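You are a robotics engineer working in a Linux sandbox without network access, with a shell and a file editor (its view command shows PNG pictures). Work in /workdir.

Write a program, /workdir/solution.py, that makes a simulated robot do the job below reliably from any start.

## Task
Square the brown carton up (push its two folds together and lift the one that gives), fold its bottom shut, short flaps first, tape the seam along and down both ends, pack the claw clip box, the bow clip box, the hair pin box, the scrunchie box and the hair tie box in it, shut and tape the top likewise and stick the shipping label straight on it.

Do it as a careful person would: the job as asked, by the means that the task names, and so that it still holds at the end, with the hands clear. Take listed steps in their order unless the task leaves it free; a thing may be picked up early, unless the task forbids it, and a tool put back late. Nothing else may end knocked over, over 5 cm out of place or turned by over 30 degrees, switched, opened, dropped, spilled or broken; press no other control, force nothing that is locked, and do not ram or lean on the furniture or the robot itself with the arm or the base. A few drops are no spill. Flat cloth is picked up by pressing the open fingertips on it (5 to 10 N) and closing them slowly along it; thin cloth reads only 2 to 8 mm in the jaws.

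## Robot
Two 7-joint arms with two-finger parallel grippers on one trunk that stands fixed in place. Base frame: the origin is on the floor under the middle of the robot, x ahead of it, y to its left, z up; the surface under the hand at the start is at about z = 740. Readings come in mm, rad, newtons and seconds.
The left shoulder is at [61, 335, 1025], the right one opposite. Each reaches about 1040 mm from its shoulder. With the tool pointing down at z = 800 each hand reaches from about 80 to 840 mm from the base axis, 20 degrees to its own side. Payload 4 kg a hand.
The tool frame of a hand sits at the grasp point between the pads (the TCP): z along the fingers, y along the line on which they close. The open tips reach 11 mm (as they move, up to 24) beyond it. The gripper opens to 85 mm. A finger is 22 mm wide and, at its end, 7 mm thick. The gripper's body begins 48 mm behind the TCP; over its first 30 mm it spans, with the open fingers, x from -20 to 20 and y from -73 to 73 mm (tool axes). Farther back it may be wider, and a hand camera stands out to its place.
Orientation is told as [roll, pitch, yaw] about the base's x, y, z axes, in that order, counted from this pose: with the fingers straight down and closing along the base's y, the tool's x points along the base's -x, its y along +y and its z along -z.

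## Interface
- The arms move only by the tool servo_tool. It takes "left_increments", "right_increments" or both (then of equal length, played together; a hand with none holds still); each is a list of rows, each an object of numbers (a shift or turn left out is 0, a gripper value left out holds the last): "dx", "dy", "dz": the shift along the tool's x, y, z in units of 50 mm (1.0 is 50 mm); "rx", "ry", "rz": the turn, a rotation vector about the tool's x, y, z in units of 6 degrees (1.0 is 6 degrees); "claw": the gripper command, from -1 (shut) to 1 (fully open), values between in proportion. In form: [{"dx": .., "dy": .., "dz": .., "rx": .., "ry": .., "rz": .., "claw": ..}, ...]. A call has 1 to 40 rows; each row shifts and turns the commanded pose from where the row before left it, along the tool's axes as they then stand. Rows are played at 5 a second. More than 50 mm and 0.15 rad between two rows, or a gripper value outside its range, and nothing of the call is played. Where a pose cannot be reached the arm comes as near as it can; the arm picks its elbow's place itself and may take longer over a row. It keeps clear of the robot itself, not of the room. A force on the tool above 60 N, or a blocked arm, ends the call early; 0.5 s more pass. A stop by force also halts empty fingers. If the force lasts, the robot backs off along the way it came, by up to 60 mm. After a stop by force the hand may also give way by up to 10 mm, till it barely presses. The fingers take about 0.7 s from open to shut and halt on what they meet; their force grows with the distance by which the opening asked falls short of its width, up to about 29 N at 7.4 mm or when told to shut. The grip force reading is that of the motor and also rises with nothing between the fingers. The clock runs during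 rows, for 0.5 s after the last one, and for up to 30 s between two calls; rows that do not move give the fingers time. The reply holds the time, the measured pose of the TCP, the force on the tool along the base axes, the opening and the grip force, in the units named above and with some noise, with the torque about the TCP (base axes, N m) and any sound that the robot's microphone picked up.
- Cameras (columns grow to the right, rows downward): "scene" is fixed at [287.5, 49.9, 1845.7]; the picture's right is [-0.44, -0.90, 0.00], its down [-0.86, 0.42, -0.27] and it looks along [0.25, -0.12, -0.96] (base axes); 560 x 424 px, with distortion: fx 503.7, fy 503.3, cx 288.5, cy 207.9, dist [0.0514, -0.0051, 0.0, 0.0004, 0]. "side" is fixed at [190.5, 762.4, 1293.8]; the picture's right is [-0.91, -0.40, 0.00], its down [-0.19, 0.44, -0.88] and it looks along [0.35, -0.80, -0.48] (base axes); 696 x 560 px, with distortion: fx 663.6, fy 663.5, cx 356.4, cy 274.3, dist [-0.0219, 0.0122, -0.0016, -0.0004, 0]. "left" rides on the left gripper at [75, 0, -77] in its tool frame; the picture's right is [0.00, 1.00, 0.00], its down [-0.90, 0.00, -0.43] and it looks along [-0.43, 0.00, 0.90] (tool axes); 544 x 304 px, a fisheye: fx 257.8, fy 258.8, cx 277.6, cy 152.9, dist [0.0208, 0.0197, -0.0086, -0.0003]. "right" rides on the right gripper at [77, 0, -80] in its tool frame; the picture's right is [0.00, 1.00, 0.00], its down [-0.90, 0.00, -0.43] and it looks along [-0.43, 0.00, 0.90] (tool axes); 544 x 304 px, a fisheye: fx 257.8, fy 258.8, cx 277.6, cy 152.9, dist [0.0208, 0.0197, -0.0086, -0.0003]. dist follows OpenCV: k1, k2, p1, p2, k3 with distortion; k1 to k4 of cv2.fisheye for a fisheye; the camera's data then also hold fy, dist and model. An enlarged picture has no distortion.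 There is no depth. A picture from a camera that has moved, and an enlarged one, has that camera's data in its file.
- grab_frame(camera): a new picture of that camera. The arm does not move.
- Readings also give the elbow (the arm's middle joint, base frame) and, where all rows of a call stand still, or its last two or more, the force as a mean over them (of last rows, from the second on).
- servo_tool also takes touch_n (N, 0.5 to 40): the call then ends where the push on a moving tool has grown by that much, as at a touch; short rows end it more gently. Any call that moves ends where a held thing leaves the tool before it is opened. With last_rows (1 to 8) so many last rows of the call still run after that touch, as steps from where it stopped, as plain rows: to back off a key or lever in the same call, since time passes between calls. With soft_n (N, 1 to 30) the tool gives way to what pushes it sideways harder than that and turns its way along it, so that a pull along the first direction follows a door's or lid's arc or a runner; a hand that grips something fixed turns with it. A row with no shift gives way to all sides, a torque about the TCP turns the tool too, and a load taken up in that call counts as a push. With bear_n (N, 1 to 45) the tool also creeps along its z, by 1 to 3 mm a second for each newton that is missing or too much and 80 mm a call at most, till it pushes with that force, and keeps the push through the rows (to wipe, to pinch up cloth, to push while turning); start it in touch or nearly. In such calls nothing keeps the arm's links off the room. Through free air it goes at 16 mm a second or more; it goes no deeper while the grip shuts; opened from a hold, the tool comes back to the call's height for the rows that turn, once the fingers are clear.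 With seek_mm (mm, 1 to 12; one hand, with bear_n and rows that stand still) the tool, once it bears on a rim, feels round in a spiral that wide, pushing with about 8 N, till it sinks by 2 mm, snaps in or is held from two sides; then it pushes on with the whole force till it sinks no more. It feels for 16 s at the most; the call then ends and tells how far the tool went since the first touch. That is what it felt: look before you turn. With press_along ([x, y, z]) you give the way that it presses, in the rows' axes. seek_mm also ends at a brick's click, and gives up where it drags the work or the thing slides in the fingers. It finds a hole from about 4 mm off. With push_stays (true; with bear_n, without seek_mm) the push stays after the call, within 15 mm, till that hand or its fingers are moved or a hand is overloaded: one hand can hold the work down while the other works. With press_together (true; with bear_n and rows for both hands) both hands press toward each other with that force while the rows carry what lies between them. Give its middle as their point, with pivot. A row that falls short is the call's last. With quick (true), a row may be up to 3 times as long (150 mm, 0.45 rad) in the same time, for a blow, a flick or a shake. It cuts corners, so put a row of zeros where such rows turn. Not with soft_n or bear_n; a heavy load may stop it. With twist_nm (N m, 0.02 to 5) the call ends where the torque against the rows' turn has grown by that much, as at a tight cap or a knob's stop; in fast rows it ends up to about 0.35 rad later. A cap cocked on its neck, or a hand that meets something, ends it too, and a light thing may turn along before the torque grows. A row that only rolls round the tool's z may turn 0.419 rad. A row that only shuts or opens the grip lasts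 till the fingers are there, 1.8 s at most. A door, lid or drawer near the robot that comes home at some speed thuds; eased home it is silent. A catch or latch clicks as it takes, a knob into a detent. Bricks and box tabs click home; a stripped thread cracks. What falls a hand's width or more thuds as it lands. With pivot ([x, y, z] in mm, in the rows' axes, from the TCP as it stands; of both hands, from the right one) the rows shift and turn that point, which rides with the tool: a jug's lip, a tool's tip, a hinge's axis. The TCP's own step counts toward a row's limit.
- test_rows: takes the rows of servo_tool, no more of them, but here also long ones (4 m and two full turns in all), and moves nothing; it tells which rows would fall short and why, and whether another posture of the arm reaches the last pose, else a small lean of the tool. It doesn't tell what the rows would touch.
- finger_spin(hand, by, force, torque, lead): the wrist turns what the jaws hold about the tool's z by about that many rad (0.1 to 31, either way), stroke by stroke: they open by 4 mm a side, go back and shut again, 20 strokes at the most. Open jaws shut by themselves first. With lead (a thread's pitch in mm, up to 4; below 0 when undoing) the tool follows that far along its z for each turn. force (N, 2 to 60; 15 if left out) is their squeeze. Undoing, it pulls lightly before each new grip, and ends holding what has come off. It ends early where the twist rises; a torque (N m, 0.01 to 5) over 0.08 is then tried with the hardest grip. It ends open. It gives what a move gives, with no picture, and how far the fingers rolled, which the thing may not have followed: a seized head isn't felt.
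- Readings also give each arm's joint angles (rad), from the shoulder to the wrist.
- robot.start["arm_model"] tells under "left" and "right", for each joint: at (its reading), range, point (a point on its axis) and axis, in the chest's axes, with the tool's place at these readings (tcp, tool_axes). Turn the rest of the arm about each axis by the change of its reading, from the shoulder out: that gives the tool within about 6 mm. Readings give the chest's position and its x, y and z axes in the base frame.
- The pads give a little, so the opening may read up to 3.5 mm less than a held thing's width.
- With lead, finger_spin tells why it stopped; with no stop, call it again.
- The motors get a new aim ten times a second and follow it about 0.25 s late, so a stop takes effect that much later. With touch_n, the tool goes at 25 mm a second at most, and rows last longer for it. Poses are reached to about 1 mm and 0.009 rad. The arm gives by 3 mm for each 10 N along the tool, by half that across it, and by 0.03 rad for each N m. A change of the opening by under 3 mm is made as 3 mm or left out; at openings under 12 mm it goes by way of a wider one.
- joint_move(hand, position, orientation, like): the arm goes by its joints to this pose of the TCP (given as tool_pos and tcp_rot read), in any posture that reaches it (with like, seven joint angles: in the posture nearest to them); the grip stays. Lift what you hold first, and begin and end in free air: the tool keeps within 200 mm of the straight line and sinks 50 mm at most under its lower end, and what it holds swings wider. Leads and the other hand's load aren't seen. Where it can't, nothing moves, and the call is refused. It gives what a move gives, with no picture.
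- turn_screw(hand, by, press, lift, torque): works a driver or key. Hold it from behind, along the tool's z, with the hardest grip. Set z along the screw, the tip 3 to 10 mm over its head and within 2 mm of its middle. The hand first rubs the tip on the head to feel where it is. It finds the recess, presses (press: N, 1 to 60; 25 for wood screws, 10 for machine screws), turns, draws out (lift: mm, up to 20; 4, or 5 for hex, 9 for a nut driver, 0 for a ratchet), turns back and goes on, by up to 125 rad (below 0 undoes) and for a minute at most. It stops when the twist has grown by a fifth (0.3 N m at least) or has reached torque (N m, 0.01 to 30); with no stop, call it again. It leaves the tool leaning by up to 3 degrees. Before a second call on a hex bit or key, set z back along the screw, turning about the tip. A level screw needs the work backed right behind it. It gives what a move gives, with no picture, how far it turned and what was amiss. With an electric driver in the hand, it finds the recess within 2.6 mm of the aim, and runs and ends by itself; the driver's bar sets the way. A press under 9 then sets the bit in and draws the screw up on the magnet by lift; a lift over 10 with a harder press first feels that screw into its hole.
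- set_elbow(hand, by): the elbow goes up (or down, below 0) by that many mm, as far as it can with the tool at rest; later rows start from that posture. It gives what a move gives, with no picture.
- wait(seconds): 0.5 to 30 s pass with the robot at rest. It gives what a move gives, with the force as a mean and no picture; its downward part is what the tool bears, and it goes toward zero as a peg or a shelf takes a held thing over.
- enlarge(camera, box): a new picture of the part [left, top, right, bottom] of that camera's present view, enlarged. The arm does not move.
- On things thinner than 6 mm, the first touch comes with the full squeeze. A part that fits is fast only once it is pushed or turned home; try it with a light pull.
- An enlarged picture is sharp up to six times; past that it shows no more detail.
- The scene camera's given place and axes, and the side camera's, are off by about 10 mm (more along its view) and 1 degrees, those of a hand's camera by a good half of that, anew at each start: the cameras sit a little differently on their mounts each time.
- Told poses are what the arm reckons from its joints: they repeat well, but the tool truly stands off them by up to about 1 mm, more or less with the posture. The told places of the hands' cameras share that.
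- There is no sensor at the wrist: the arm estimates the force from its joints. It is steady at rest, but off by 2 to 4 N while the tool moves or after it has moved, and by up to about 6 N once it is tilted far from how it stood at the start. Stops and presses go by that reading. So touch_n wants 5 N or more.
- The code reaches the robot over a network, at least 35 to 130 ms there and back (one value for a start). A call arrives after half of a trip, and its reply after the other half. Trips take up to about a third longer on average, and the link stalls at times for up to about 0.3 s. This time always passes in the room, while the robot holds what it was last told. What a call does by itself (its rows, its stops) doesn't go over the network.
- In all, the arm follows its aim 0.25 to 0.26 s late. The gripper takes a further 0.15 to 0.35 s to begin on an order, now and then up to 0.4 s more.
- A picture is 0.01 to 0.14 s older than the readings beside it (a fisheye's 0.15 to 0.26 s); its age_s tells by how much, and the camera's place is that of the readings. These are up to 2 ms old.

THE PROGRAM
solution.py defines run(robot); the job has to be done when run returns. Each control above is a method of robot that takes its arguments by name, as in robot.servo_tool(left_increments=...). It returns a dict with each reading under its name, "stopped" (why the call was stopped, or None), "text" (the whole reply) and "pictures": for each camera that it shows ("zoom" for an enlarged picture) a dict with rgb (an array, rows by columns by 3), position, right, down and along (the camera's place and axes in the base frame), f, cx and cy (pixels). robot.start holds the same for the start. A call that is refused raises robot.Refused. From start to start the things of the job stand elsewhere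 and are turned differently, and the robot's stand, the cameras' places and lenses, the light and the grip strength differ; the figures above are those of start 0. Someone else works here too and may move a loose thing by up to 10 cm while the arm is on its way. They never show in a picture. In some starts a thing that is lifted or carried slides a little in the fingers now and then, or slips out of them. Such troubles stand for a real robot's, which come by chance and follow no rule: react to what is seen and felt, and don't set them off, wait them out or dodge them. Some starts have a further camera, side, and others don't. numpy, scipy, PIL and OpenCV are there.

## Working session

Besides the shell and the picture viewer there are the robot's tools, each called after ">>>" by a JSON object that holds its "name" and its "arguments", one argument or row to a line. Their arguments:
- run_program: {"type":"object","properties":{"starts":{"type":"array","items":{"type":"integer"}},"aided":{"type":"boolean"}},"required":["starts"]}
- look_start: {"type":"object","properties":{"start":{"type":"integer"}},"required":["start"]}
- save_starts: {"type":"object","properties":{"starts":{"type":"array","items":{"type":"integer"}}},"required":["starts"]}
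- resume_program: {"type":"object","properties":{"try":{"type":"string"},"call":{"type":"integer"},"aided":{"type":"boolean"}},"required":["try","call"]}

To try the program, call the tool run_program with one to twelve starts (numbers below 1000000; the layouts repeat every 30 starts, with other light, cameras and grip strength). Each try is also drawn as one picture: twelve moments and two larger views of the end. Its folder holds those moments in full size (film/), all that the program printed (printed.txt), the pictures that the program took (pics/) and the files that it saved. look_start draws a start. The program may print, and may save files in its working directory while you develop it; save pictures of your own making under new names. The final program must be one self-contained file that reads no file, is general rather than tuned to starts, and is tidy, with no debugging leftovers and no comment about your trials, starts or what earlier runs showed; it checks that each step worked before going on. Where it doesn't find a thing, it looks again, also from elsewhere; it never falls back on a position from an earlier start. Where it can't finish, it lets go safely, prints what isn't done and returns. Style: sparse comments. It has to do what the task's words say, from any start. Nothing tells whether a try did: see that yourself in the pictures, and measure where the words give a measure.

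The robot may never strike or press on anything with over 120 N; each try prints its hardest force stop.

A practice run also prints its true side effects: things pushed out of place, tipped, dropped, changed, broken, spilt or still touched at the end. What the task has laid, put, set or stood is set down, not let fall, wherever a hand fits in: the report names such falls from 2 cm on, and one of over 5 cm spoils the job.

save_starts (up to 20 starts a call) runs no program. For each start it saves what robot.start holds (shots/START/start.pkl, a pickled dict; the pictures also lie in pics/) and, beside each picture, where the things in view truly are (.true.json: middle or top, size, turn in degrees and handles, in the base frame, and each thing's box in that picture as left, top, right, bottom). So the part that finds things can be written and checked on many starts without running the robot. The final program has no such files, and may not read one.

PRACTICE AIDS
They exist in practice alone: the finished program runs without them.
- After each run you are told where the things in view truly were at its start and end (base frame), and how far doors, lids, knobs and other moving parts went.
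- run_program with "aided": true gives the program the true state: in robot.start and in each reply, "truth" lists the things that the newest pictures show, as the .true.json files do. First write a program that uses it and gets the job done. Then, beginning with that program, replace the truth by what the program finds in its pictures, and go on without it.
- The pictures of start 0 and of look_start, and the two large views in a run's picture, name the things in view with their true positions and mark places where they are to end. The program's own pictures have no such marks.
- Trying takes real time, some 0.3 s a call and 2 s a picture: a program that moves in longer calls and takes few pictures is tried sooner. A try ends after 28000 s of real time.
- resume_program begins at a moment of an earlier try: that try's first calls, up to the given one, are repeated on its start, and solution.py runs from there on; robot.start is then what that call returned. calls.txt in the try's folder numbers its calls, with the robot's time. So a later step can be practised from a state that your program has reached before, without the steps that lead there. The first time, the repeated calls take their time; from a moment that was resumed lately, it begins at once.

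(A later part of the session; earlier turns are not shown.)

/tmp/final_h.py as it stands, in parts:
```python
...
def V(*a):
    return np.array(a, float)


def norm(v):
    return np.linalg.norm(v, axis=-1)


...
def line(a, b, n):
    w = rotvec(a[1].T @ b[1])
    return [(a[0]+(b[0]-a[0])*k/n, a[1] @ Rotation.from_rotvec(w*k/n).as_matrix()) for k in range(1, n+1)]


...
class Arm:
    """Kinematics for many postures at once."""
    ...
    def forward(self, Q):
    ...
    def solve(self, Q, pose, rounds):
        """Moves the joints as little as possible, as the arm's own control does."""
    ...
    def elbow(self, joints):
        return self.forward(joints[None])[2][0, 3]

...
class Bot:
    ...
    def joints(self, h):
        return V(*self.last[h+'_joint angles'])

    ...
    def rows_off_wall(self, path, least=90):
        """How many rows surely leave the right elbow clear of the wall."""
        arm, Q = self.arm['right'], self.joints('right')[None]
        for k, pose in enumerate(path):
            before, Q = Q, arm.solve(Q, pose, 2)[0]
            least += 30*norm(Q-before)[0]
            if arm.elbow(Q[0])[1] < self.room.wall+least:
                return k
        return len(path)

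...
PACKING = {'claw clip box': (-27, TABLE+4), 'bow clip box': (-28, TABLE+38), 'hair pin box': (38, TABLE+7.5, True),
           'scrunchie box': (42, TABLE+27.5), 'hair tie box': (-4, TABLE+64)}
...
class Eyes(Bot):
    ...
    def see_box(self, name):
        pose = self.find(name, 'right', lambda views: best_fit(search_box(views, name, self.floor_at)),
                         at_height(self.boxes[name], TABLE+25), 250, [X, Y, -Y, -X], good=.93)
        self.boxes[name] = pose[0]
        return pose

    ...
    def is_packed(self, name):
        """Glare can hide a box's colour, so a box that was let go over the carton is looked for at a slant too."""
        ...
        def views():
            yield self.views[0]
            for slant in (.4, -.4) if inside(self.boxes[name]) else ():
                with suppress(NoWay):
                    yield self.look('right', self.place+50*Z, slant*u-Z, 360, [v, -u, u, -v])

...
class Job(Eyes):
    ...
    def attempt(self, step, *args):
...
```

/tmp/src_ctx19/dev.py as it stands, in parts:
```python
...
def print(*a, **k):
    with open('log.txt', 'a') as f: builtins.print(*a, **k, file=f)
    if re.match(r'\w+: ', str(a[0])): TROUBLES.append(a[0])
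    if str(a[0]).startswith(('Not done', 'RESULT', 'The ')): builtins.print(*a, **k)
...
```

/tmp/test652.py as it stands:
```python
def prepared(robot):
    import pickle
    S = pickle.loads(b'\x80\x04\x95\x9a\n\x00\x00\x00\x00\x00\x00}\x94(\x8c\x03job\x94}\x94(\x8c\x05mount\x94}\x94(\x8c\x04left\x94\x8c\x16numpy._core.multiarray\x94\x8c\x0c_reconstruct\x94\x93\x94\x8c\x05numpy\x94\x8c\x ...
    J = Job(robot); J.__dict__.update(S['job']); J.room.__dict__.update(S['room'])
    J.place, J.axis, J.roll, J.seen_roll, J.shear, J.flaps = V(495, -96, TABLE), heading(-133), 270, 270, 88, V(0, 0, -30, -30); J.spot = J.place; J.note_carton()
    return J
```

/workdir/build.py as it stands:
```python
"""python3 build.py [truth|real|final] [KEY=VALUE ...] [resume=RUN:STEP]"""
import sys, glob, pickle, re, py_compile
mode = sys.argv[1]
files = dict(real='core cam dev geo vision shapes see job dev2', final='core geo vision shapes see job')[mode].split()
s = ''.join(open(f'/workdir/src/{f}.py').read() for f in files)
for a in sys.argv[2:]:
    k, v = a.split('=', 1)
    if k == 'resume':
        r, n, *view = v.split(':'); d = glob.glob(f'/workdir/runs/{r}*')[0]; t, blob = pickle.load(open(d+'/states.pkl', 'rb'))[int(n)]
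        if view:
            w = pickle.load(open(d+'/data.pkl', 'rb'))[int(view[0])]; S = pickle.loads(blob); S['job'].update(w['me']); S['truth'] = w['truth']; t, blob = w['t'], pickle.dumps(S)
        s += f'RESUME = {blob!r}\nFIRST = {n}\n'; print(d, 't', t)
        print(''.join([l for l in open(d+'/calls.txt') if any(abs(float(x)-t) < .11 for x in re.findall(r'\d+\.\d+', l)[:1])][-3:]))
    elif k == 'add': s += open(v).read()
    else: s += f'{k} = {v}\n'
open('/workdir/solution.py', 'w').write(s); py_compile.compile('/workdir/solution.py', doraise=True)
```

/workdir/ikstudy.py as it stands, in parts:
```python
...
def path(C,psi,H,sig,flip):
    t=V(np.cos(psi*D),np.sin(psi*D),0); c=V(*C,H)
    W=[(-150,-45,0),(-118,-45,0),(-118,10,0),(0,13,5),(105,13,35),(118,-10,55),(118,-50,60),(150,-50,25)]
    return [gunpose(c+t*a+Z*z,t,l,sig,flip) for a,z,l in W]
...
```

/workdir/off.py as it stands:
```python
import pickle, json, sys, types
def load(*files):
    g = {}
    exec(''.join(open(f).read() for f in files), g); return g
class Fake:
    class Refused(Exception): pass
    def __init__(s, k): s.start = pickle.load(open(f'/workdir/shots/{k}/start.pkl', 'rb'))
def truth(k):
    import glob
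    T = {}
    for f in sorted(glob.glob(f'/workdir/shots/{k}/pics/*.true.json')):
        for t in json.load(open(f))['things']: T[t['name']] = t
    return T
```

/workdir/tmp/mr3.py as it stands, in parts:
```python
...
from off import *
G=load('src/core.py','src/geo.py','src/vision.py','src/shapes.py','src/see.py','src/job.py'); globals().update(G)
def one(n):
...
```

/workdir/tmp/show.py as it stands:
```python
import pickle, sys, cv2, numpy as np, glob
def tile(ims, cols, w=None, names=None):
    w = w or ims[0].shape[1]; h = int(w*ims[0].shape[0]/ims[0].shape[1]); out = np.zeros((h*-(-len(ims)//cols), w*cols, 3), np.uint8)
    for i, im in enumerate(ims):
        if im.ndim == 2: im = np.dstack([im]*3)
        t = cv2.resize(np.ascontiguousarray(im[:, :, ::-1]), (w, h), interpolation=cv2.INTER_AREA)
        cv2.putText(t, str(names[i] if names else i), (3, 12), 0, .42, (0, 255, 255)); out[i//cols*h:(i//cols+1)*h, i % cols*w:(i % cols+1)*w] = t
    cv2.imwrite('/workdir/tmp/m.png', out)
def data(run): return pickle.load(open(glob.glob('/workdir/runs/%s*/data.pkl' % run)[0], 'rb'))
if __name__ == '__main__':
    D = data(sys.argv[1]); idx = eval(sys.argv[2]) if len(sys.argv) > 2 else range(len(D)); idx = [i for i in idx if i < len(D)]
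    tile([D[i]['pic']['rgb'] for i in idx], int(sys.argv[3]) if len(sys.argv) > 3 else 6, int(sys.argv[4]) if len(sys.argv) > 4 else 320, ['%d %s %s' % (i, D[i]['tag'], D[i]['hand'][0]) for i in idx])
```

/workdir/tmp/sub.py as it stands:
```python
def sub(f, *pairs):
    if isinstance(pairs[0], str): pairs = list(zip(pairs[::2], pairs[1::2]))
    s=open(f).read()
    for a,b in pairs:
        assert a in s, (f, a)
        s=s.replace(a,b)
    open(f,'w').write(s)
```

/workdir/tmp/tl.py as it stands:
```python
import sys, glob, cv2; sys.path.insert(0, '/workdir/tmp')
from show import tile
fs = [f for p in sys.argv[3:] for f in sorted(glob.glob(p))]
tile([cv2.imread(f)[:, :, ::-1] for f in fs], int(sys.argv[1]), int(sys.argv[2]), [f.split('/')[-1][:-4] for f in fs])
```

>>> {"name": "resume_program", "arguments": {
  "try": "116_start652",
  "call": 578,
  "aided": false
}}

```text
start 652: the program ran to its end; ended at 1383 s after 146 calls; force stops 0; side effects: none; picture: runs/117_start652/film.png
truly, at the start (base frame, mm): claw clip box middle [409.0, -443.0, 761.0], turned 86.0 degrees; brown carton inside top [483.0, -24.0, 818.0], turned -88.0 degrees; bow clip box middle [421.0, -345.0, 757.0], turned 81.0 degrees; hair pin box middle [476.0, -453.0, 754.0], turned 82.0 degrees; scrunchie box middle [525.0, -350.0, 761.0], turned 88.0 degrees; hair tie box middle [540.0, -458.0, 758.0], turned 85.0 degrees; shipping label middle [577.0, 378.0, 815.0], turned -125.0 degrees; white order tray middle [479.0, -401.0, 747.0], turned 84.0 degrees; brown carton right wall middle [529.0, -203.0, 744.0], turned to 2.0 degrees (shut 90.0, open 0.0); brown carton right bottom flap middle [449.0, -205.0, 744.0], turned to -0.0 degrees (shut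 90.0, open 0.0); brown carton back wall middle [528.0, -172.0, 751.0], turned to 178.0 degrees (shut 90.0, open 0.0); brown carton back bottom flap middle [444.0, -175.0, 751.0], turned to 0.0 degrees (shut 90.0, open 0.0); brown carton back top flap middle [611.0, -170.0, 751.0], turned to 0.0 degrees (shut 90.0, open 0.0); brown carton left wall middle [522.0, 7.0, 748.0], turned to 2.0 degrees (shut 90.0, open 0.0); brown carton left top flap middle [602.0, 10.0, 748.0], turned to 0.0 degrees (shut 90.0, open 0.0); blue tape gun middle [516.0, 177.0, 769.0], turned -1.0 degrees
truly, at the end (base frame, mm): brown carton middle [559.0, -149.0, 787.0], turned -133.0 degrees; claw clip box middle [521.0, -118.0, 761.0], turned 137.0 degrees; brown carton inside top [502.0, -97.0, 748.0], turned -133.0 degrees; bow clip box middle [522.0, -120.0, 791.0], turned 137.0 degrees; hair pin box middle [472.0, -71.0, 757.0], turned 47.0 degrees; scrunchie box middle [468.0, -70.0, 784.0], turned 137.0 degrees; hair tie box middle [504.0, -102.0, 818.0], turned -43.0 degrees; shipping label middle [577.0, 378.0, 815.0], turned -125.0 degrees; brown carton right top flap middle [428.0, -177.0, 867.0], turned to 1.2 degrees (shut 90.0, open 0.0); brown carton front top flap middle [570.0, -160.0, 868.0], turned to -23.7 degrees (shut 90.0, open 0.0); brown carton back top flap middle [428.0, -35.0, 866.0], turned to -31.1 degrees (shut 90.0, open 0.0); brown carton left top flap middle [573.0, -22.0, 867.0], turned to 1.4 degrees (shut 90.0, open 0.0); brown carton right wall middle [428.0, -177.0, 787.0], turned to 87.7 degrees (shut 90.0, open 0.0); brown carton back wall middle [442.0, -49.0, 787.0], turned to 92.3 degrees (shut 90.0, open 0.0); brown carton left wall middle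 [573.0, -21.0, 787.0], turned to 87.7 degrees (shut 90.0, open 0.0); brown carton right bottom flap middle [453.0, -149.0, 746.0], turned to 89.9 degrees (shut 90.0, open 0.0)
truly, parts that move: brown carton right wall turns from 90 (shut) to 0 (open) degrees: 2 at the start, 2 to 132.7 on the way, 87.7 at the end; brown carton right bottom flap turns from 90 (shut) to 0 (open) degrees: -0 at the start, -0 to 152.1 on the way, 89.9 at the end; brown carton back wall turns from 90 (shut) to 0 (open) degrees: 178 at the start, 47.3 to 178 on the way, 92.3 at the end; brown carton back bottom flap turns from 90 (shut) to 0 (open) degrees: 0 at the start, 0 to 90.4 on the way, 90.2 at the end; brown carton back top flap turns from 90 (shut) to 0 (open) degrees: 0 at the start, -59.5 to 0.8 on the way, -31.1 at the end; brown carton left wall turns from 90 (shut) to 0 (open) degrees: 2 at the start, 2 to 132.7 on the way, 87.7 at the end; brown carton left top flap turns from 90 (shut) to 0 (open) degrees: 0 at the start, 0 to 2 on the way, 1.4 at the end; brown carton front top flap turns from 90 (shut) to 0 (open) degrees: 0 at the start, -47.3 to 0.9 on the way, -23.7 at the end
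wall -692.0
1134.2 14 18 travel 4.9 pred [-250 -278 -302 -322 -335 -341 -340 -337 -336 -341 -353 -371 -393 -418
 -443] real [  82.9 -623.  1327. ] [ 0.48  0.46 -0.57  1.41  0.68  1.46 -1.88] [-0.91  0.34 -0.43  1.98 -0.38  0.92  1.91] [-1.45  0.78 -1.53  2.03  0.54  0.87  0.77] stopped in row 14 (right hand): the arm was blocked (upper arm on something outside); the commanded pose is now the measured one
pack: stopped in row 14 (right hand): the arm was blocked (upper arm on something outside); the commanded pose is now the measured one
claw clip box True 1194.3
1203.1 16 18 travel 4.9 pred [-234 -256 -277 -296 -312 -324 -331 -335 -337 -339 -344 -352 -364 -379
 -396 -414 -431] real [ 149.9 -555.1 1369.1] [ 0.63  0.42 -0.29  1.42  0.57  1.39 -1.78] [-0.65  0.39 -0.28  1.95 -0.4   0.96  2.07] [-1.16  0.63 -1.06  1.93  0.12  0.9   1.55] None
1204.1 2 2 travel 0.2 pred [-555 -573 -573] real [ 159.  -574.1 1353. ] [-1.16  0.63 -1.06  1.93  0.12  0.9   1.55] [-1.15  0.69 -1.06  1.88  0.18  0.98  1.65] [-1.15  0.69 -1.06  1.88  0.18  0.98  1.65] None
1207.1 5 5 travel 1.3 pred [-573 -533 -492 -452 -415 -415] real [ 234.1 -404.  1400.2] [-1.15  0.69 -1.06  1.88  0.18  0.98  1.65] [-0.42  0.49 -0.65  2.03  0.52  0.81  0.87] [-0.37  0.48 -0.58  2.02  0.47  0.8   0.92] None
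bow clip box True 1242.0
1249.2 11 11 travel 3.8 pred [-221 -249 -273 -293 -309 -320 -327 -332 -337 -352 -381 -381] real [ 105.  -435.1 1430.1] [ 0.75  0.4  -0.12  1.43  0.51  1.36 -1.74] [-0.62  0.2  -0.2   2.28 -0.51  0.29  0.89] [-1.1   0.28 -0.79  2.27  0.15  0.25  0.24] None
hair pin box True 1284.0
scrunchie box True 1329.1
1336.1 12 12 travel 3.0 pred [-239 -263 -285 -302 -316 -327 -336 -345 -357 -376 -406 -444 -444] real [ 148.  -478.9 1409.1] [ 0.58  0.43 -0.38  1.42  0.61  1.41 -1.81] [-0.83  0.37 -0.59  2.09  0.21  0.31  0.14] [-1.    0.43 -0.82  2.08  0.55  0.36 -0.17] None
hair tie box True 1382.7
```

```bash
cd /workdir && cp /tmp/final_g.py solution.py
```

```text
(no output)
```

```bash
cd /workdir && cat > tmp/el.py <<'EOF'
import sys; sys.path[:0]=['tmp','.']
from off import *
G=load('/tmp/final_h.py'); globals().update(G)
arm=Arm(Fake(22).start,'right')
D=[(14,[0.48,0.46,-0.57,1.41,0.68,1.46,-1.88],[-0.91,0.34,-0.43,1.98,-0.38,0.92,1.91],-623),
(16,[0.63,0.42,-0.29,1.42,0.57,1.39,-1.78],[-0.65,0.39,-0.28,1.95,-0.4,0.96,2.07],-555),
(11,[0.75,0.4,-0.12,1.43,0.51,1.36,-1.74],[-0.62,0.2,-0.2,2.28,-0.51,0.29,0.89],-435),
(12,[0.58,0.43,-0.38,1.42,0.61,1.41,-1.81],[-0.83,0.37,-0.59,2.09,0.21,0.31,0.14],-479),
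(5,[-1.15,0.69,-1.06,1.88,0.18,0.98,1.65],[-0.42,0.49,-0.65,2.03,0.52,0.81,0.87],-404)]
def fk(q): p,R,*_=arm.forward(V(*q)[None]); return p[0],R[0]
for n,a,b,real in D:
    Q=V(*a)[None]; T=[];W=[];E=[]
    for pose in line(fk(a),fk(b),n):
        B,Q=Q,arm.solve(Q,pose,2)[0]; T.append(norm(Q-B)[0]); W.append(Q[0,5]); E.append(arm.elbow(Q[0])[1])
    T=V(*T); print(real,'dev %d'%(real-E[-1]),'sum %.1f sq %.2f'%(T.sum(),(T**2).sum()),'\n step',T.round(2),'\n q6',V(*W).round(2))
EOF
python3 tmp/el.py; cat > /tmp/test_rows.py <<'EOF'

def run(robot):
    J = prepared(robot); mind = J.mind_wall
    J.mind_wall = lambda path: min(2, mind(path))
    call = J.call
    def called(name, **a):
        r = call(name, **a)
        if name in ('servo_tool', 'set_elbow'): print(name, r['t'], r['right_elbow'], J.joints('right').round(2), r['stopped'])
        return r
    J.call = called
    J.is_packed('claw clip box'); J.see_box('claw clip box')
EOF
cat /tmp/final_h.py /tmp/test652.py /tmp/test_rows.py > solution.py
```

```text
-623 dev -182 sum 4.9 sq 1.91 
 step [0.27 0.28 0.3  0.33 0.39 0.47 0.55 0.55 0.47 0.37 0.29 0.24 0.21 0.19] 
 q6 [1.33 1.19 1.04 0.89 0.75 0.63 0.56 0.54 0.58 0.64 0.71 0.78 0.85 0.92]
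-555 dev -122 sum 4.9 sq 1.65 
 step [0.23 0.24 0.25 0.27 0.3  0.36 0.43 0.49 0.49 0.43 0.34 0.27 0.22 0.2
 0.18 0.17] 
 q6 [1.27 1.14 1.01 0.89 0.76 0.65 0.57 0.52 0.52 0.56 0.63 0.7  0.76 0.83
 0.9  0.96]
-435 dev -53 sum 3.9 sq 1.62 
 step [0.22 0.22 0.22 0.22 0.24 0.26 0.31 0.41 0.56 0.65 0.55] 
 q6 [1.24 1.12 1.   0.88 0.75 0.63 0.5  0.39 0.31 0.28 0.29]
-479 dev -34 sum 3.0 sq 0.79 
 step [0.21 0.21 0.21 0.21 0.22 0.23 0.24 0.27 0.31 0.33 0.32 0.28] 
 q6 [1.3  1.18 1.07 0.95 0.83 0.72 0.6  0.5  0.42 0.35 0.32 0.31]
-404 dev 11 sum 1.3 sq 0.33 
 step [0.19 0.22 0.26 0.29 0.3 ] 
 q6 [0.91 0.85 0.81 0.8  0.81]
```

>>> {"name": "resume_program", "arguments": {
  "try": "116_start652",
  "call": 578,
  "aided": false
}}

```text
start 652: the program ran to its end; ended at 1144 s after 18 calls; force stops 0; side effects: none; picture: runs/118_start652/film.png
truly, at the start (base frame, mm): claw clip box middle [409.0, -443.0, 761.0], turned 86.0 degrees; brown carton inside top [483.0, -24.0, 818.0], turned -88.0 degrees; bow clip box middle [421.0, -345.0, 757.0], turned 81.0 degrees; hair pin box middle [476.0, -453.0, 754.0], turned 82.0 degrees; scrunchie box middle [525.0, -350.0, 761.0], turned 88.0 degrees; hair tie box middle [540.0, -458.0, 758.0], turned 85.0 degrees; shipping label middle [577.0, 378.0, 815.0], turned -125.0 degrees; white order tray middle [479.0, -401.0, 747.0], turned 84.0 degrees; brown carton right wall middle [529.0, -203.0, 744.0], turned to 2.0 degrees (shut 90.0, open 0.0); brown carton right bottom flap middle [449.0, -205.0, 744.0], turned to -0.0 degrees (shut 90.0, open 0.0); brown carton back wall middle [528.0, -172.0, 751.0], turned to 178.0 degrees (shut 90.0, open 0.0); brown carton back bottom flap middle [444.0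, -175.0, 751.0], turned to 0.0 degrees (shut 90.0, open 0.0); brown carton back top flap middle [611.0, -170.0, 751.0], turned to 0.0 degrees (shut 90.0, open 0.0); brown carton left wall middle [522.0, 7.0, 748.0], turned to 2.0 degrees (shut 90.0, open 0.0); brown carton left top flap middle [602.0, 10.0, 748.0], turned to 0.0 degrees (shut 90.0, open 0.0); blue tape gun middle [516.0, 177.0, 769.0], turned -1.0 degrees
truly, at the end (base frame, mm): brown carton middle [559.0, -149.0, 787.0], turned -133.0 degrees; claw clip box middle [409.0, -443.0, 761.0], turned 86.0 degrees; brown carton inside top [502.0, -97.0, 748.0], turned -133.0 degrees; bow clip box middle [421.0, -345.0, 757.0], turned 81.0 degrees; hair pin box middle [476.0, -453.0, 754.0], turned 82.0 degrees; scrunchie box middle [525.0, -350.0, 761.0], turned 88.0 degrees; hair tie box middle [540.0, -458.0, 758.0], turned 85.0 degrees; shipping label middle [577.0, 378.0, 815.0], turned -125.0 degrees; white order tray middle [479.0, -401.0, 747.0], turned 84.0 degrees; brown carton right top flap middle [428.0, -177.0, 867.0], turned to 1.2 degrees (shut 90.0, open 0.0); brown carton right wall middle [428.0, -177.0, 787.0], turned to 87.7 degrees (shut 90.0, open 0.0); brown carton front top flap middle [570.0, -160.0, 868.0], turned to -23.7 degrees (shut 90.0, open 0.0); brown carton right bottom flap middle [453.0, -149.0, 746.0], turned to 90.0 degrees (shut 90.0, open 0.0); label feeder middle [605.0, 359.0, 793.0], turned -125.0 degrees; blue tape gun middle [519.0, 193.0, 769.0], turned -9.0 degrees; brown carton front bottom flap middle [531.0, -123.0, 742.0], turned to 90.2 degrees (shut 90.0, open 0.0)
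truly, parts that move: brown carton right wall turns from 90 (shut) to 0 (open) degrees: 2 at the start, 2 to 87.7 on the way, 87.7 at the end; brown carton right bottom flap turns from 90 (shut) to 0 (open) degrees: -0 at the start, -0 to 90 on the way, 90 at the end; brown carton back wall turns from 90 (shut) to 0 (open) degrees: 178 at the start, 92.3 to 178 on the way, 92.3 at the end; brown carton back bottom flap turns from 90 (shut) to 0 (open) degrees: 0 at the start, 0 to 90.3 on the way, 90.3 at the end; brown carton back top flap turns from 90 (shut) to 0 (open) degrees: 0 at the start, -31.1 to 0 on the way, -31.1 at the end; brown carton left wall turns from 90 (shut) to 0 (open) degrees: 2 at the start, 2 to 87.7 on the way, 87.7 at the end; brown carton left top flap turns from 90 (shut) to 0 (open) degrees: 0 at the start, 0 to 1.4 on the way, 1.4 at the end; brown carton right top flap turns from 90 (shut) to 0 (open) degrees: 1.2 at the start, 1.2 to 1.2 on the way, 1.2 at the end
servo_tool 1126.7 [227.1, -250.9, 1402.9] [ 0.48  0.46 -0.57  1.41  0.68  1.46 -1.88] None
servo_tool 1129.2 [178.0, -302.1, 1428.1] [ 0.28  0.3  -0.63  1.7   0.67  1.17 -1.62] None
servo_tool 1130.2 [128.1, -342.1, 1440.0] [-0.07  0.18 -0.8   1.92  0.62  0.9  -1.24] None
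servo_tool 1131.4 [81.1, -358.0, 1444.1] [-0.67  0.09 -1.11  2.08  0.4   0.64 -0.63] None
servo_tool 1132.7 [76.0, -416.9, 1436.2] [-1.26  0.22 -1.52  2.15  0.31  0.55 -0.09] None
set_elbow 1134.1 [67.1, -380.9, 1442.9] [-1.23  0.13 -1.4   2.15  0.09  0.53  0.13] None
servo_tool 1135.1 [76.0, -482.1, 1417.0] [-1.4   0.39 -1.48  2.16  0.23  0.57  0.46] None
set_elbow 1137.5 [77.2, -374.0, 1443.0] [-1.03  0.12 -0.88  2.17 -0.39  0.61  1.08] None
servo_tool 1138.5 [100.0, -438.1, 1429.9] [-1.15  0.29 -0.87  2.09 -0.31  0.73  1.43] None
servo_tool 1139.4 [115.9, -500.1, 1406.0] [-1.21  0.45 -0.85  1.97 -0.15  0.87  1.67] None
servo_tool 1140.5 [136.0, -551.1, 1374.9] [-1.21  0.6  -0.83  1.82  0.01  1.04  1.87] None
servo_tool 1141.5 [145.0, -571.0, 1359.1] [-1.2   0.66 -0.83  1.74  0.08  1.12  1.97] None
servo_tool 1143.3 [144.1, -571.2, 1358.8] [-1.21  0.66 -0.83  1.74  0.08  1.12  1.98] None
```

```bash
cd /workdir && cp /tmp/final_g.py solution.py
```

```text
(no output)
```

```bash
cd /workdir && cat > tmp/e.py <<'EOF'
from sub import sub
sub('src/core.py', '''"""How many rows surely leave the right elbow clear of the wall."""''', '''"""How many rows surely leave the right elbow clear of the wall; it strays most while the wrist is nearly straight."""''',
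"least += 30*norm(Q-before)[0]", "least += (80 if abs(Q[0, 5]) < .75 else 30)*norm(Q-before)[0]")
EOF
python3 tmp/e.py && python3 build.py final && cp solution.py /tmp/final_h.py && diff /tmp/final_g.py /tmp/final_h.py; cat /tmp/final_h.py /tmp/test652.py /tmp/test_log.py > solution.py
```

```text
286c286
<         """How many rows surely leave the right elbow clear of the wall."""
---
>         """How many rows surely leave the right elbow clear of the wall; it strays most while the wrist is nearly straight."""
290c290
<             least += 30*norm(Q-before)[0]
---
>             least += (80 if abs(Q[0, 5]) < .75 else 30)*norm(Q-before)[0]
1305a1306,1319
>         """Glare can hide a box's colour, so a box that was let go over the carton is looked for at a slant too."""
> 
>         def inside(spot):
>             return abs((spot-self.place) @ u) < LONG/2 and abs((spot-self.place) @ v) < SHORT/2
> 
>         def shows(view):
>             return any(area > 700 and inside(middle) for area, middle, *_ in patches(chart([view], TABLE+50, name) > .5))
> 
>         def views():
>             yield self.views[0]
>             for slant in (.4, -.4) if inside(self.boxes[name]) else ():
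>                 with suppress(NoWay):
>                     yield self.look('right', self.place+50*Z, slant*u-Z, 360, [v, -u, u, -v])
> 
1307,1309c1321,1322
<         found = patches(chart(self.views[:1], TABLE+50, name) > .5)
<         spots = [np.abs((middle-self.place) @ frame(Z, self.axis)) for area, middle, *_ in found if area > 700]
<         return any(a < LONG/2 and b < SHORT/2 for a, b, _ in spots)
---
>         u, v = self.axis, across(self.axis)
>         return any(map(shows, views()))
1887c1900
<         self.way_back = None
---
>         self.way_back, self.boxes[name] = None, rest[0]
```

>>> {"name": "resume_program", "arguments": {
  "try": "116_start652",
  "call": 578,
  "aided": false
}}

```text
start 652: the program ran to its end; ended at 1360 s after 136 calls; force stops 0; side effects: none; picture: runs/119_start652/film.png
truly, at the start (base frame, mm): claw clip box middle [409.0, -443.0, 761.0], turned 86.0 degrees; brown carton inside top [483.0, -24.0, 818.0], turned -88.0 degrees; bow clip box middle [421.0, -345.0, 757.0], turned 81.0 degrees; hair pin box middle [476.0, -453.0, 754.0], turned 82.0 degrees; scrunchie box middle [525.0, -350.0, 761.0], turned 88.0 degrees; hair tie box middle [540.0, -458.0, 758.0], turned 85.0 degrees; shipping label middle [577.0, 378.0, 815.0], turned -125.0 degrees; white order tray middle [479.0, -401.0, 747.0], turned 84.0 degrees; brown carton right wall middle [529.0, -203.0, 744.0], turned to 2.0 degrees (shut 90.0, open 0.0); brown carton right bottom flap middle [449.0, -205.0, 744.0], turned to -0.0 degrees (shut 90.0, open 0.0); brown carton back wall middle [528.0, -172.0, 751.0], turned to 178.0 degrees (shut 90.0, open 0.0); brown carton back bottom flap middle [444.0, -175.0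, 751.0], turned to 0.0 degrees (shut 90.0, open 0.0); brown carton back top flap middle [611.0, -170.0, 751.0], turned to 0.0 degrees (shut 90.0, open 0.0); brown carton left wall middle [522.0, 7.0, 748.0], turned to 2.0 degrees (shut 90.0, open 0.0); brown carton left top flap middle [602.0, 10.0, 748.0], turned to 0.0 degrees (shut 90.0, open 0.0); blue tape gun middle [516.0, 177.0, 769.0], turned -1.0 degrees
truly, at the end (base frame, mm): brown carton middle [559.0, -149.0, 787.0], turned -133.0 degrees; claw clip box middle [521.0, -119.0, 761.0], turned 137.0 degrees; brown carton inside top [502.0, -97.0, 748.0], turned -133.0 degrees; bow clip box middle [522.0, -120.0, 791.0], turned 137.0 degrees; hair pin box middle [471.0, -74.0, 757.0], turned 47.0 degrees; scrunchie box middle [469.0, -70.0, 784.0], turned 137.0 degrees; hair tie box middle [503.0, -102.0, 818.0], turned 137.0 degrees; shipping label middle [577.0, 378.0, 815.0], turned -125.0 degrees; brown carton right top flap middle [428.0, -177.0, 867.0], turned to 1.2 degrees (shut 90.0, open 0.0); brown carton front top flap middle [570.0, -160.0, 868.0], turned to -23.7 degrees (shut 90.0, open 0.0); brown carton back top flap middle [428.0, -35.0, 866.0], turned to -31.1 degrees (shut 90.0, open 0.0); brown carton left top flap middle [573.0, -22.0, 867.0], turned to 1.4 degrees (shut 90.0, open 0.0); brown carton right wall middle [428.0, -177.0, 787.0], turned to 87.7 degrees (shut 90.0, open 0.0); brown carton back wall middle [442.0, -49.0, 787.0], turned to 92.3 degrees (shut 90.0, open 0.0); brown carton left wall middle [573.0, -21.0, 787.0], turned to 87.7 degrees (shut 90.0, open 0.0); brown carton right bottom flap middle [453.0, -149.0, 746.0], turned to 89.9 degrees (shut 90.0,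 open 0.0)
truly, parts that move: brown carton right wall turns from 90 (shut) to 0 (open) degrees: 2 at the start, 2 to 87.7 on the way, 87.7 at the end; brown carton right bottom flap turns from 90 (shut) to 0 (open) degrees: -0 at the start, -0 to 90 on the way, 89.9 at the end; brown carton back wall turns from 90 (shut) to 0 (open) degrees: 178 at the start, 92.3 to 178 on the way, 92.3 at the end; brown carton back bottom flap turns from 90 (shut) to 0 (open) degrees: 0 at the start, 0 to 90.3 on the way, 90.3 at the end; brown carton back top flap turns from 90 (shut) to 0 (open) degrees: 0 at the start, -31.1 to 0 on the way, -31.1 at the end; brown carton left wall turns from 90 (shut) to 0 (open) degrees: 2 at the start, 2 to 87.7 on the way, 87.7 at the end; brown carton left top flap turns from 90 (shut) to 0 (open) degrees: 0 at the start, 0 to 1.4 on the way, 1.4 at the end; brown carton right top flap turns from 90 (shut) to 0 (open) degrees: 1.2 at the start, 1.2 to 1.2 on the way, 1.2 at the end
wall -692.0
1132.2 9 18 travel 3.6 pred [-250 -278 -302 -322 -335 -341 -340 -337 -336 -341] real [  77.9 -462.  1424. ] [ 0.48  0.46 -0.57  1.41  0.68  1.46 -1.88] [-0.59  0.03 -0.53  2.18 -0.39  0.58  0.83] [-1.35  0.34 -1.54  2.17  0.35  0.56  0.1 ] None
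set_elbow [68.1, -401.0, 1440.1]
1135.8 3 9 travel 0.6 pred [-400 -448 -494 -535] real [  82.  -533.9 1393.2] [-1.31  0.18 -1.37  2.17 -0.02  0.53  0.48] [-1.42  0.53 -1.37  2.09  0.21  0.7   0.89] [-1.41  0.52 -1.35  2.09  0.19  0.7   0.92] None
set_elbow [115.9, -386.2, 1437.9]
claw clip box True 1178.8
1183.7 13 13 travel 2.8 pred [-326 -324 -322 -318 -313 -306 -297 -286 -273 -258 -243 -227 -211 -211] real [ 141.  -178.8 1409.1] [ 0.18  0.12 -0.15  1.81 -0.26  0.83  0.63] [ 0.83  0.4   0.01  1.43  0.45  1.34 -1.69] [ 1.11  0.41  0.43  1.44  0.29  1.28 -1.55] None
1189.7 14 18 travel 4.5 pred [-179 -205 -231 -256 -279 -298 -313 -323 -327 -326 -322 -318 -316 -318
 -323] real [ 158.9 -373.9 1431. ] [ 1.11  0.41  0.43  1.44  0.29  1.28 -1.54] [ 0.11  0.28  0.57  2.08 -0.74  0.99  2.08] [-0.37  0.26 -0.01  2.07 -0.6   0.88  1.92] None
bow clip box True 1228.9
hair pin box True 1273.9
scrunchie box True 1317.7
1324.5 10 12 travel 3.2 pred [-166 -192 -216 -238 -256 -271 -282 -291 -302 -319 -343] real [ 155.  -377.  1431.9] [ 1.19  0.43  0.56  1.44  0.23  1.28 -1.51] [-0.08  0.25  0.21  2.14 -0.41  0.35  0.56] [-0.4   0.26 -0.18  2.13 -0.1   0.31  0.27] None
hair tie box True 1360.2
```

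```bash
cd /workdir && cp /tmp/final_h.py solution.py; d=runs/119_start652/pics; python3 tmp/tl.py 4 330 $(ls $d/*_right.png | sort -t/ -k4 -n | tail -8); ls runs | grep -E "start(6[5-9][0-9]|7[0-9][0-9])"
```

```text
116_start651
116_start652
116_start655
117_start652
118_start652
119_start652
```

View /workdir/tmp/m.png

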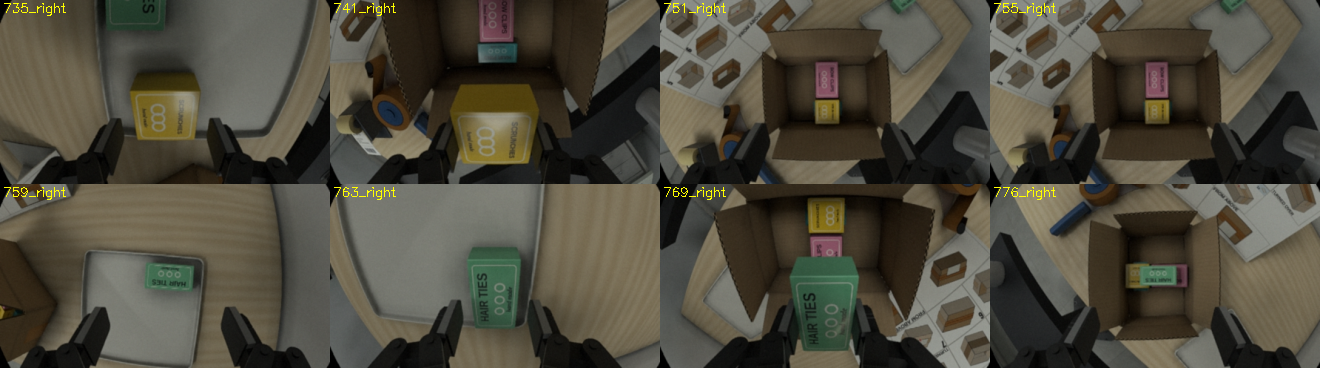

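```bash
cd /workdir && cat > /tmp/test_gl.py <<'EOF'

def run(robot):
    J = prepared(robot); see = J.see_carton
    def blind(h='left'):
        see(h); J.views[0].strength = J.views[0].strength*0
    J.see_carton = blind
    was = J.boxes['hair tie box']; J.boxes['hair tie box'] = J.place
    print('empty carton counts as packed:', J.is_packed('hair tie box')); J.boxes['hair tie box'] = was
    for name, place in PACKING.items():
        print(name, J.attempt(J.pack, name, *place), J.last['t'])
EOF
cat /tmp/final_h.py /tmp/test652.py /tmp/test_gl.py > solution.py
```

```text
(no output)
```

>>> {"name": "resume_program", "arguments": {
  "try": "116_start652",
  "call": 578,
  "aided": false
}}

```text
start 652: the program ran to its end; ended at 1404 s after 165 calls; force stops 0; side effects: none; picture: runs/120_start652/film.png
truly, at the start (base frame, mm): claw clip box middle [409.0, -443.0, 761.0], turned 86.0 degrees; brown carton inside top [483.0, -24.0, 818.0], turned -88.0 degrees; bow clip box middle [421.0, -345.0, 757.0], turned 81.0 degrees; hair pin box middle [476.0, -453.0, 754.0], turned 82.0 degrees; scrunchie box middle [525.0, -350.0, 761.0], turned 88.0 degrees; hair tie box middle [540.0, -458.0, 758.0], turned 85.0 degrees; shipping label middle [577.0, 378.0, 815.0], turned -125.0 degrees; white order tray middle [479.0, -401.0, 747.0], turned 84.0 degrees; brown carton right wall middle [529.0, -203.0, 744.0], turned to 2.0 degrees (shut 90.0, open 0.0); brown carton right bottom flap middle [449.0, -205.0, 744.0], turned to -0.0 degrees (shut 90.0, open 0.0); brown carton back wall middle [528.0, -172.0, 751.0], turned to 178.0 degrees (shut 90.0, open 0.0); brown carton back bottom flap middle [444.0, -175.0, 751.0],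 turned to 0.0 degrees (shut 90.0, open 0.0); brown carton back top flap middle [611.0, -170.0, 751.0], turned to 0.0 degrees (shut 90.0, open 0.0); brown carton left wall middle [522.0, 7.0, 748.0], turned to 2.0 degrees (shut 90.0, open 0.0); brown carton left top flap middle [602.0, 10.0, 748.0], turned to 0.0 degrees (shut 90.0, open 0.0); blue tape gun middle [516.0, 177.0, 769.0], turned -1.0 degrees
truly, at the end (base frame, mm): brown carton middle [559.0, -149.0, 787.0], turned -133.0 degrees; claw clip box middle [522.0, -119.0, 761.0], turned 137.0 degrees; brown carton inside top [502.0, -97.0, 748.0], turned -133.0 degrees; bow clip box middle [522.0, -120.0, 791.0], turned 137.0 degrees; hair pin box middle [470.0, -72.0, 757.0], turned 47.0 degrees; scrunchie box middle [468.0, -69.0, 784.0], turned 137.0 degrees; hair tie box middle [505.0, -103.0, 818.0], turned 137.0 degrees; shipping label middle [577.0, 378.0, 815.0], turned -125.0 degrees; brown carton left top flap middle [573.0, -22.0, 867.0], turned to 1.4 degrees (shut 90.0, open 0.0); brown carton front top flap middle [570.0, -160.0, 868.0], turned to -23.7 degrees (shut 90.0, open 0.0); brown carton back top flap middle [428.0, -35.0, 866.0], turned to -31.1 degrees (shut 90.0, open 0.0); brown carton right top flap middle [428.0, -177.0, 867.0], turned to 1.2 degrees (shut 90.0, open 0.0); brown carton left wall middle [573.0, -21.0, 787.0], turned to 87.7 degrees (shut 90.0, open 0.0); brown carton back wall middle [442.0, -49.0, 787.0], turned to 92.3 degrees (shut 90.0, open 0.0); brown carton left bottom flap middle [548.0, -50.0, 746.0], turned to 89.9 degrees (shut 90.0, open 0.0); brown carton right wall middle [428.0, -177.0, 787.0], turned to 87.7 degrees (shut 90.0, open 0.0)
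truly, parts that move: brown carton right wall turns from 90 (shut) to 0 (open) degrees: 2 at the start, 2 to 87.7 on the way, 87.7 at the end; brown carton right bottom flap turns from 90 (shut) to 0 (open) degrees: -0 at the start, -0 to 90 on the way, 90 at the end; brown carton back wall turns from 90 (shut) to 0 (open) degrees: 178 at the start, 92.3 to 178 on the way, 92.3 at the end; brown carton back bottom flap turns from 90 (shut) to 0 (open) degrees: 0 at the start, 0 to 90.3 on the way, 90.3 at the end; brown carton back top flap turns from 90 (shut) to 0 (open) degrees: 0 at the start, -31.1 to 0 on the way, -31.1 at the end; brown carton left wall turns from 90 (shut) to 0 (open) degrees: 2 at the start, 2 to 87.7 on the way, 87.7 at the end; brown carton left top flap turns from 90 (shut) to 0 (open) degrees: 0 at the start, 0 to 1.4 on the way, 1.4 at the end; brown carton right top flap turns from 90 (shut) to 0 (open) degrees: 1.2 at the start, 1.2 to 1.2 on the way, 1.2 at the end
empty carton counts as packed: False
claw clip box True 1192.4
bow clip box True 1242.8
hair pin box True 1298.2
scrunchie box True 1348.6
hair tie box True 1403.5
```

```bash
cd /workdir && cp /tmp/final_h.py solution.py; d=runs/120_start652/pics; ls $d/*_right.png | wc -l; python3 tmp/tl.py 4 330 $(ls $d/*_right.png | sort -t/ -k4 -n | tail -8)
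```

```text
33
```

View /workdir/tmp/m.png

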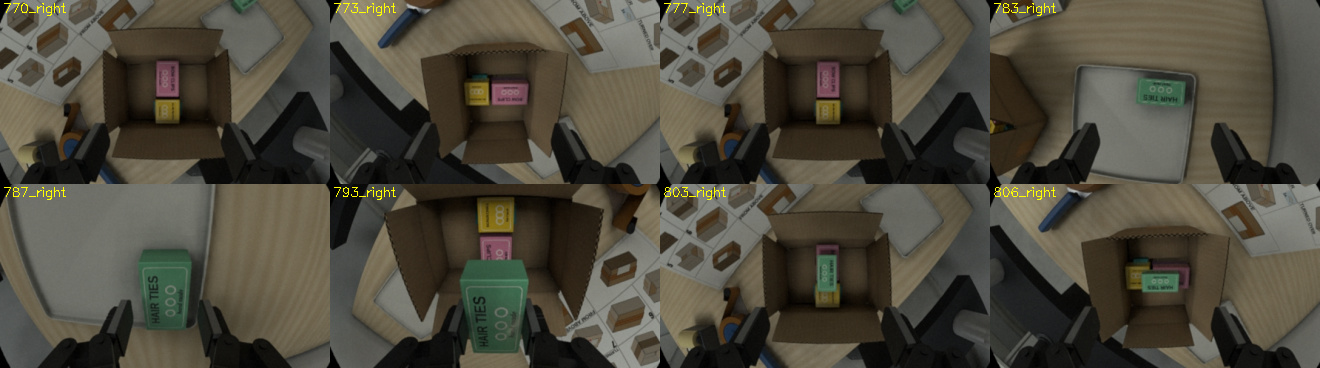

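```bash
cd /workdir && python3 build.py final && cmp solution.py /tmp/final_h.py && rm -rf /tmp/src_ctx19 && cp -r src /tmp/src_ctx19 && tail -4 solution.py && grep -c "pickle\|prepared" solution.py
```

```text
def run(robot):
    Job(robot).work()
0
```

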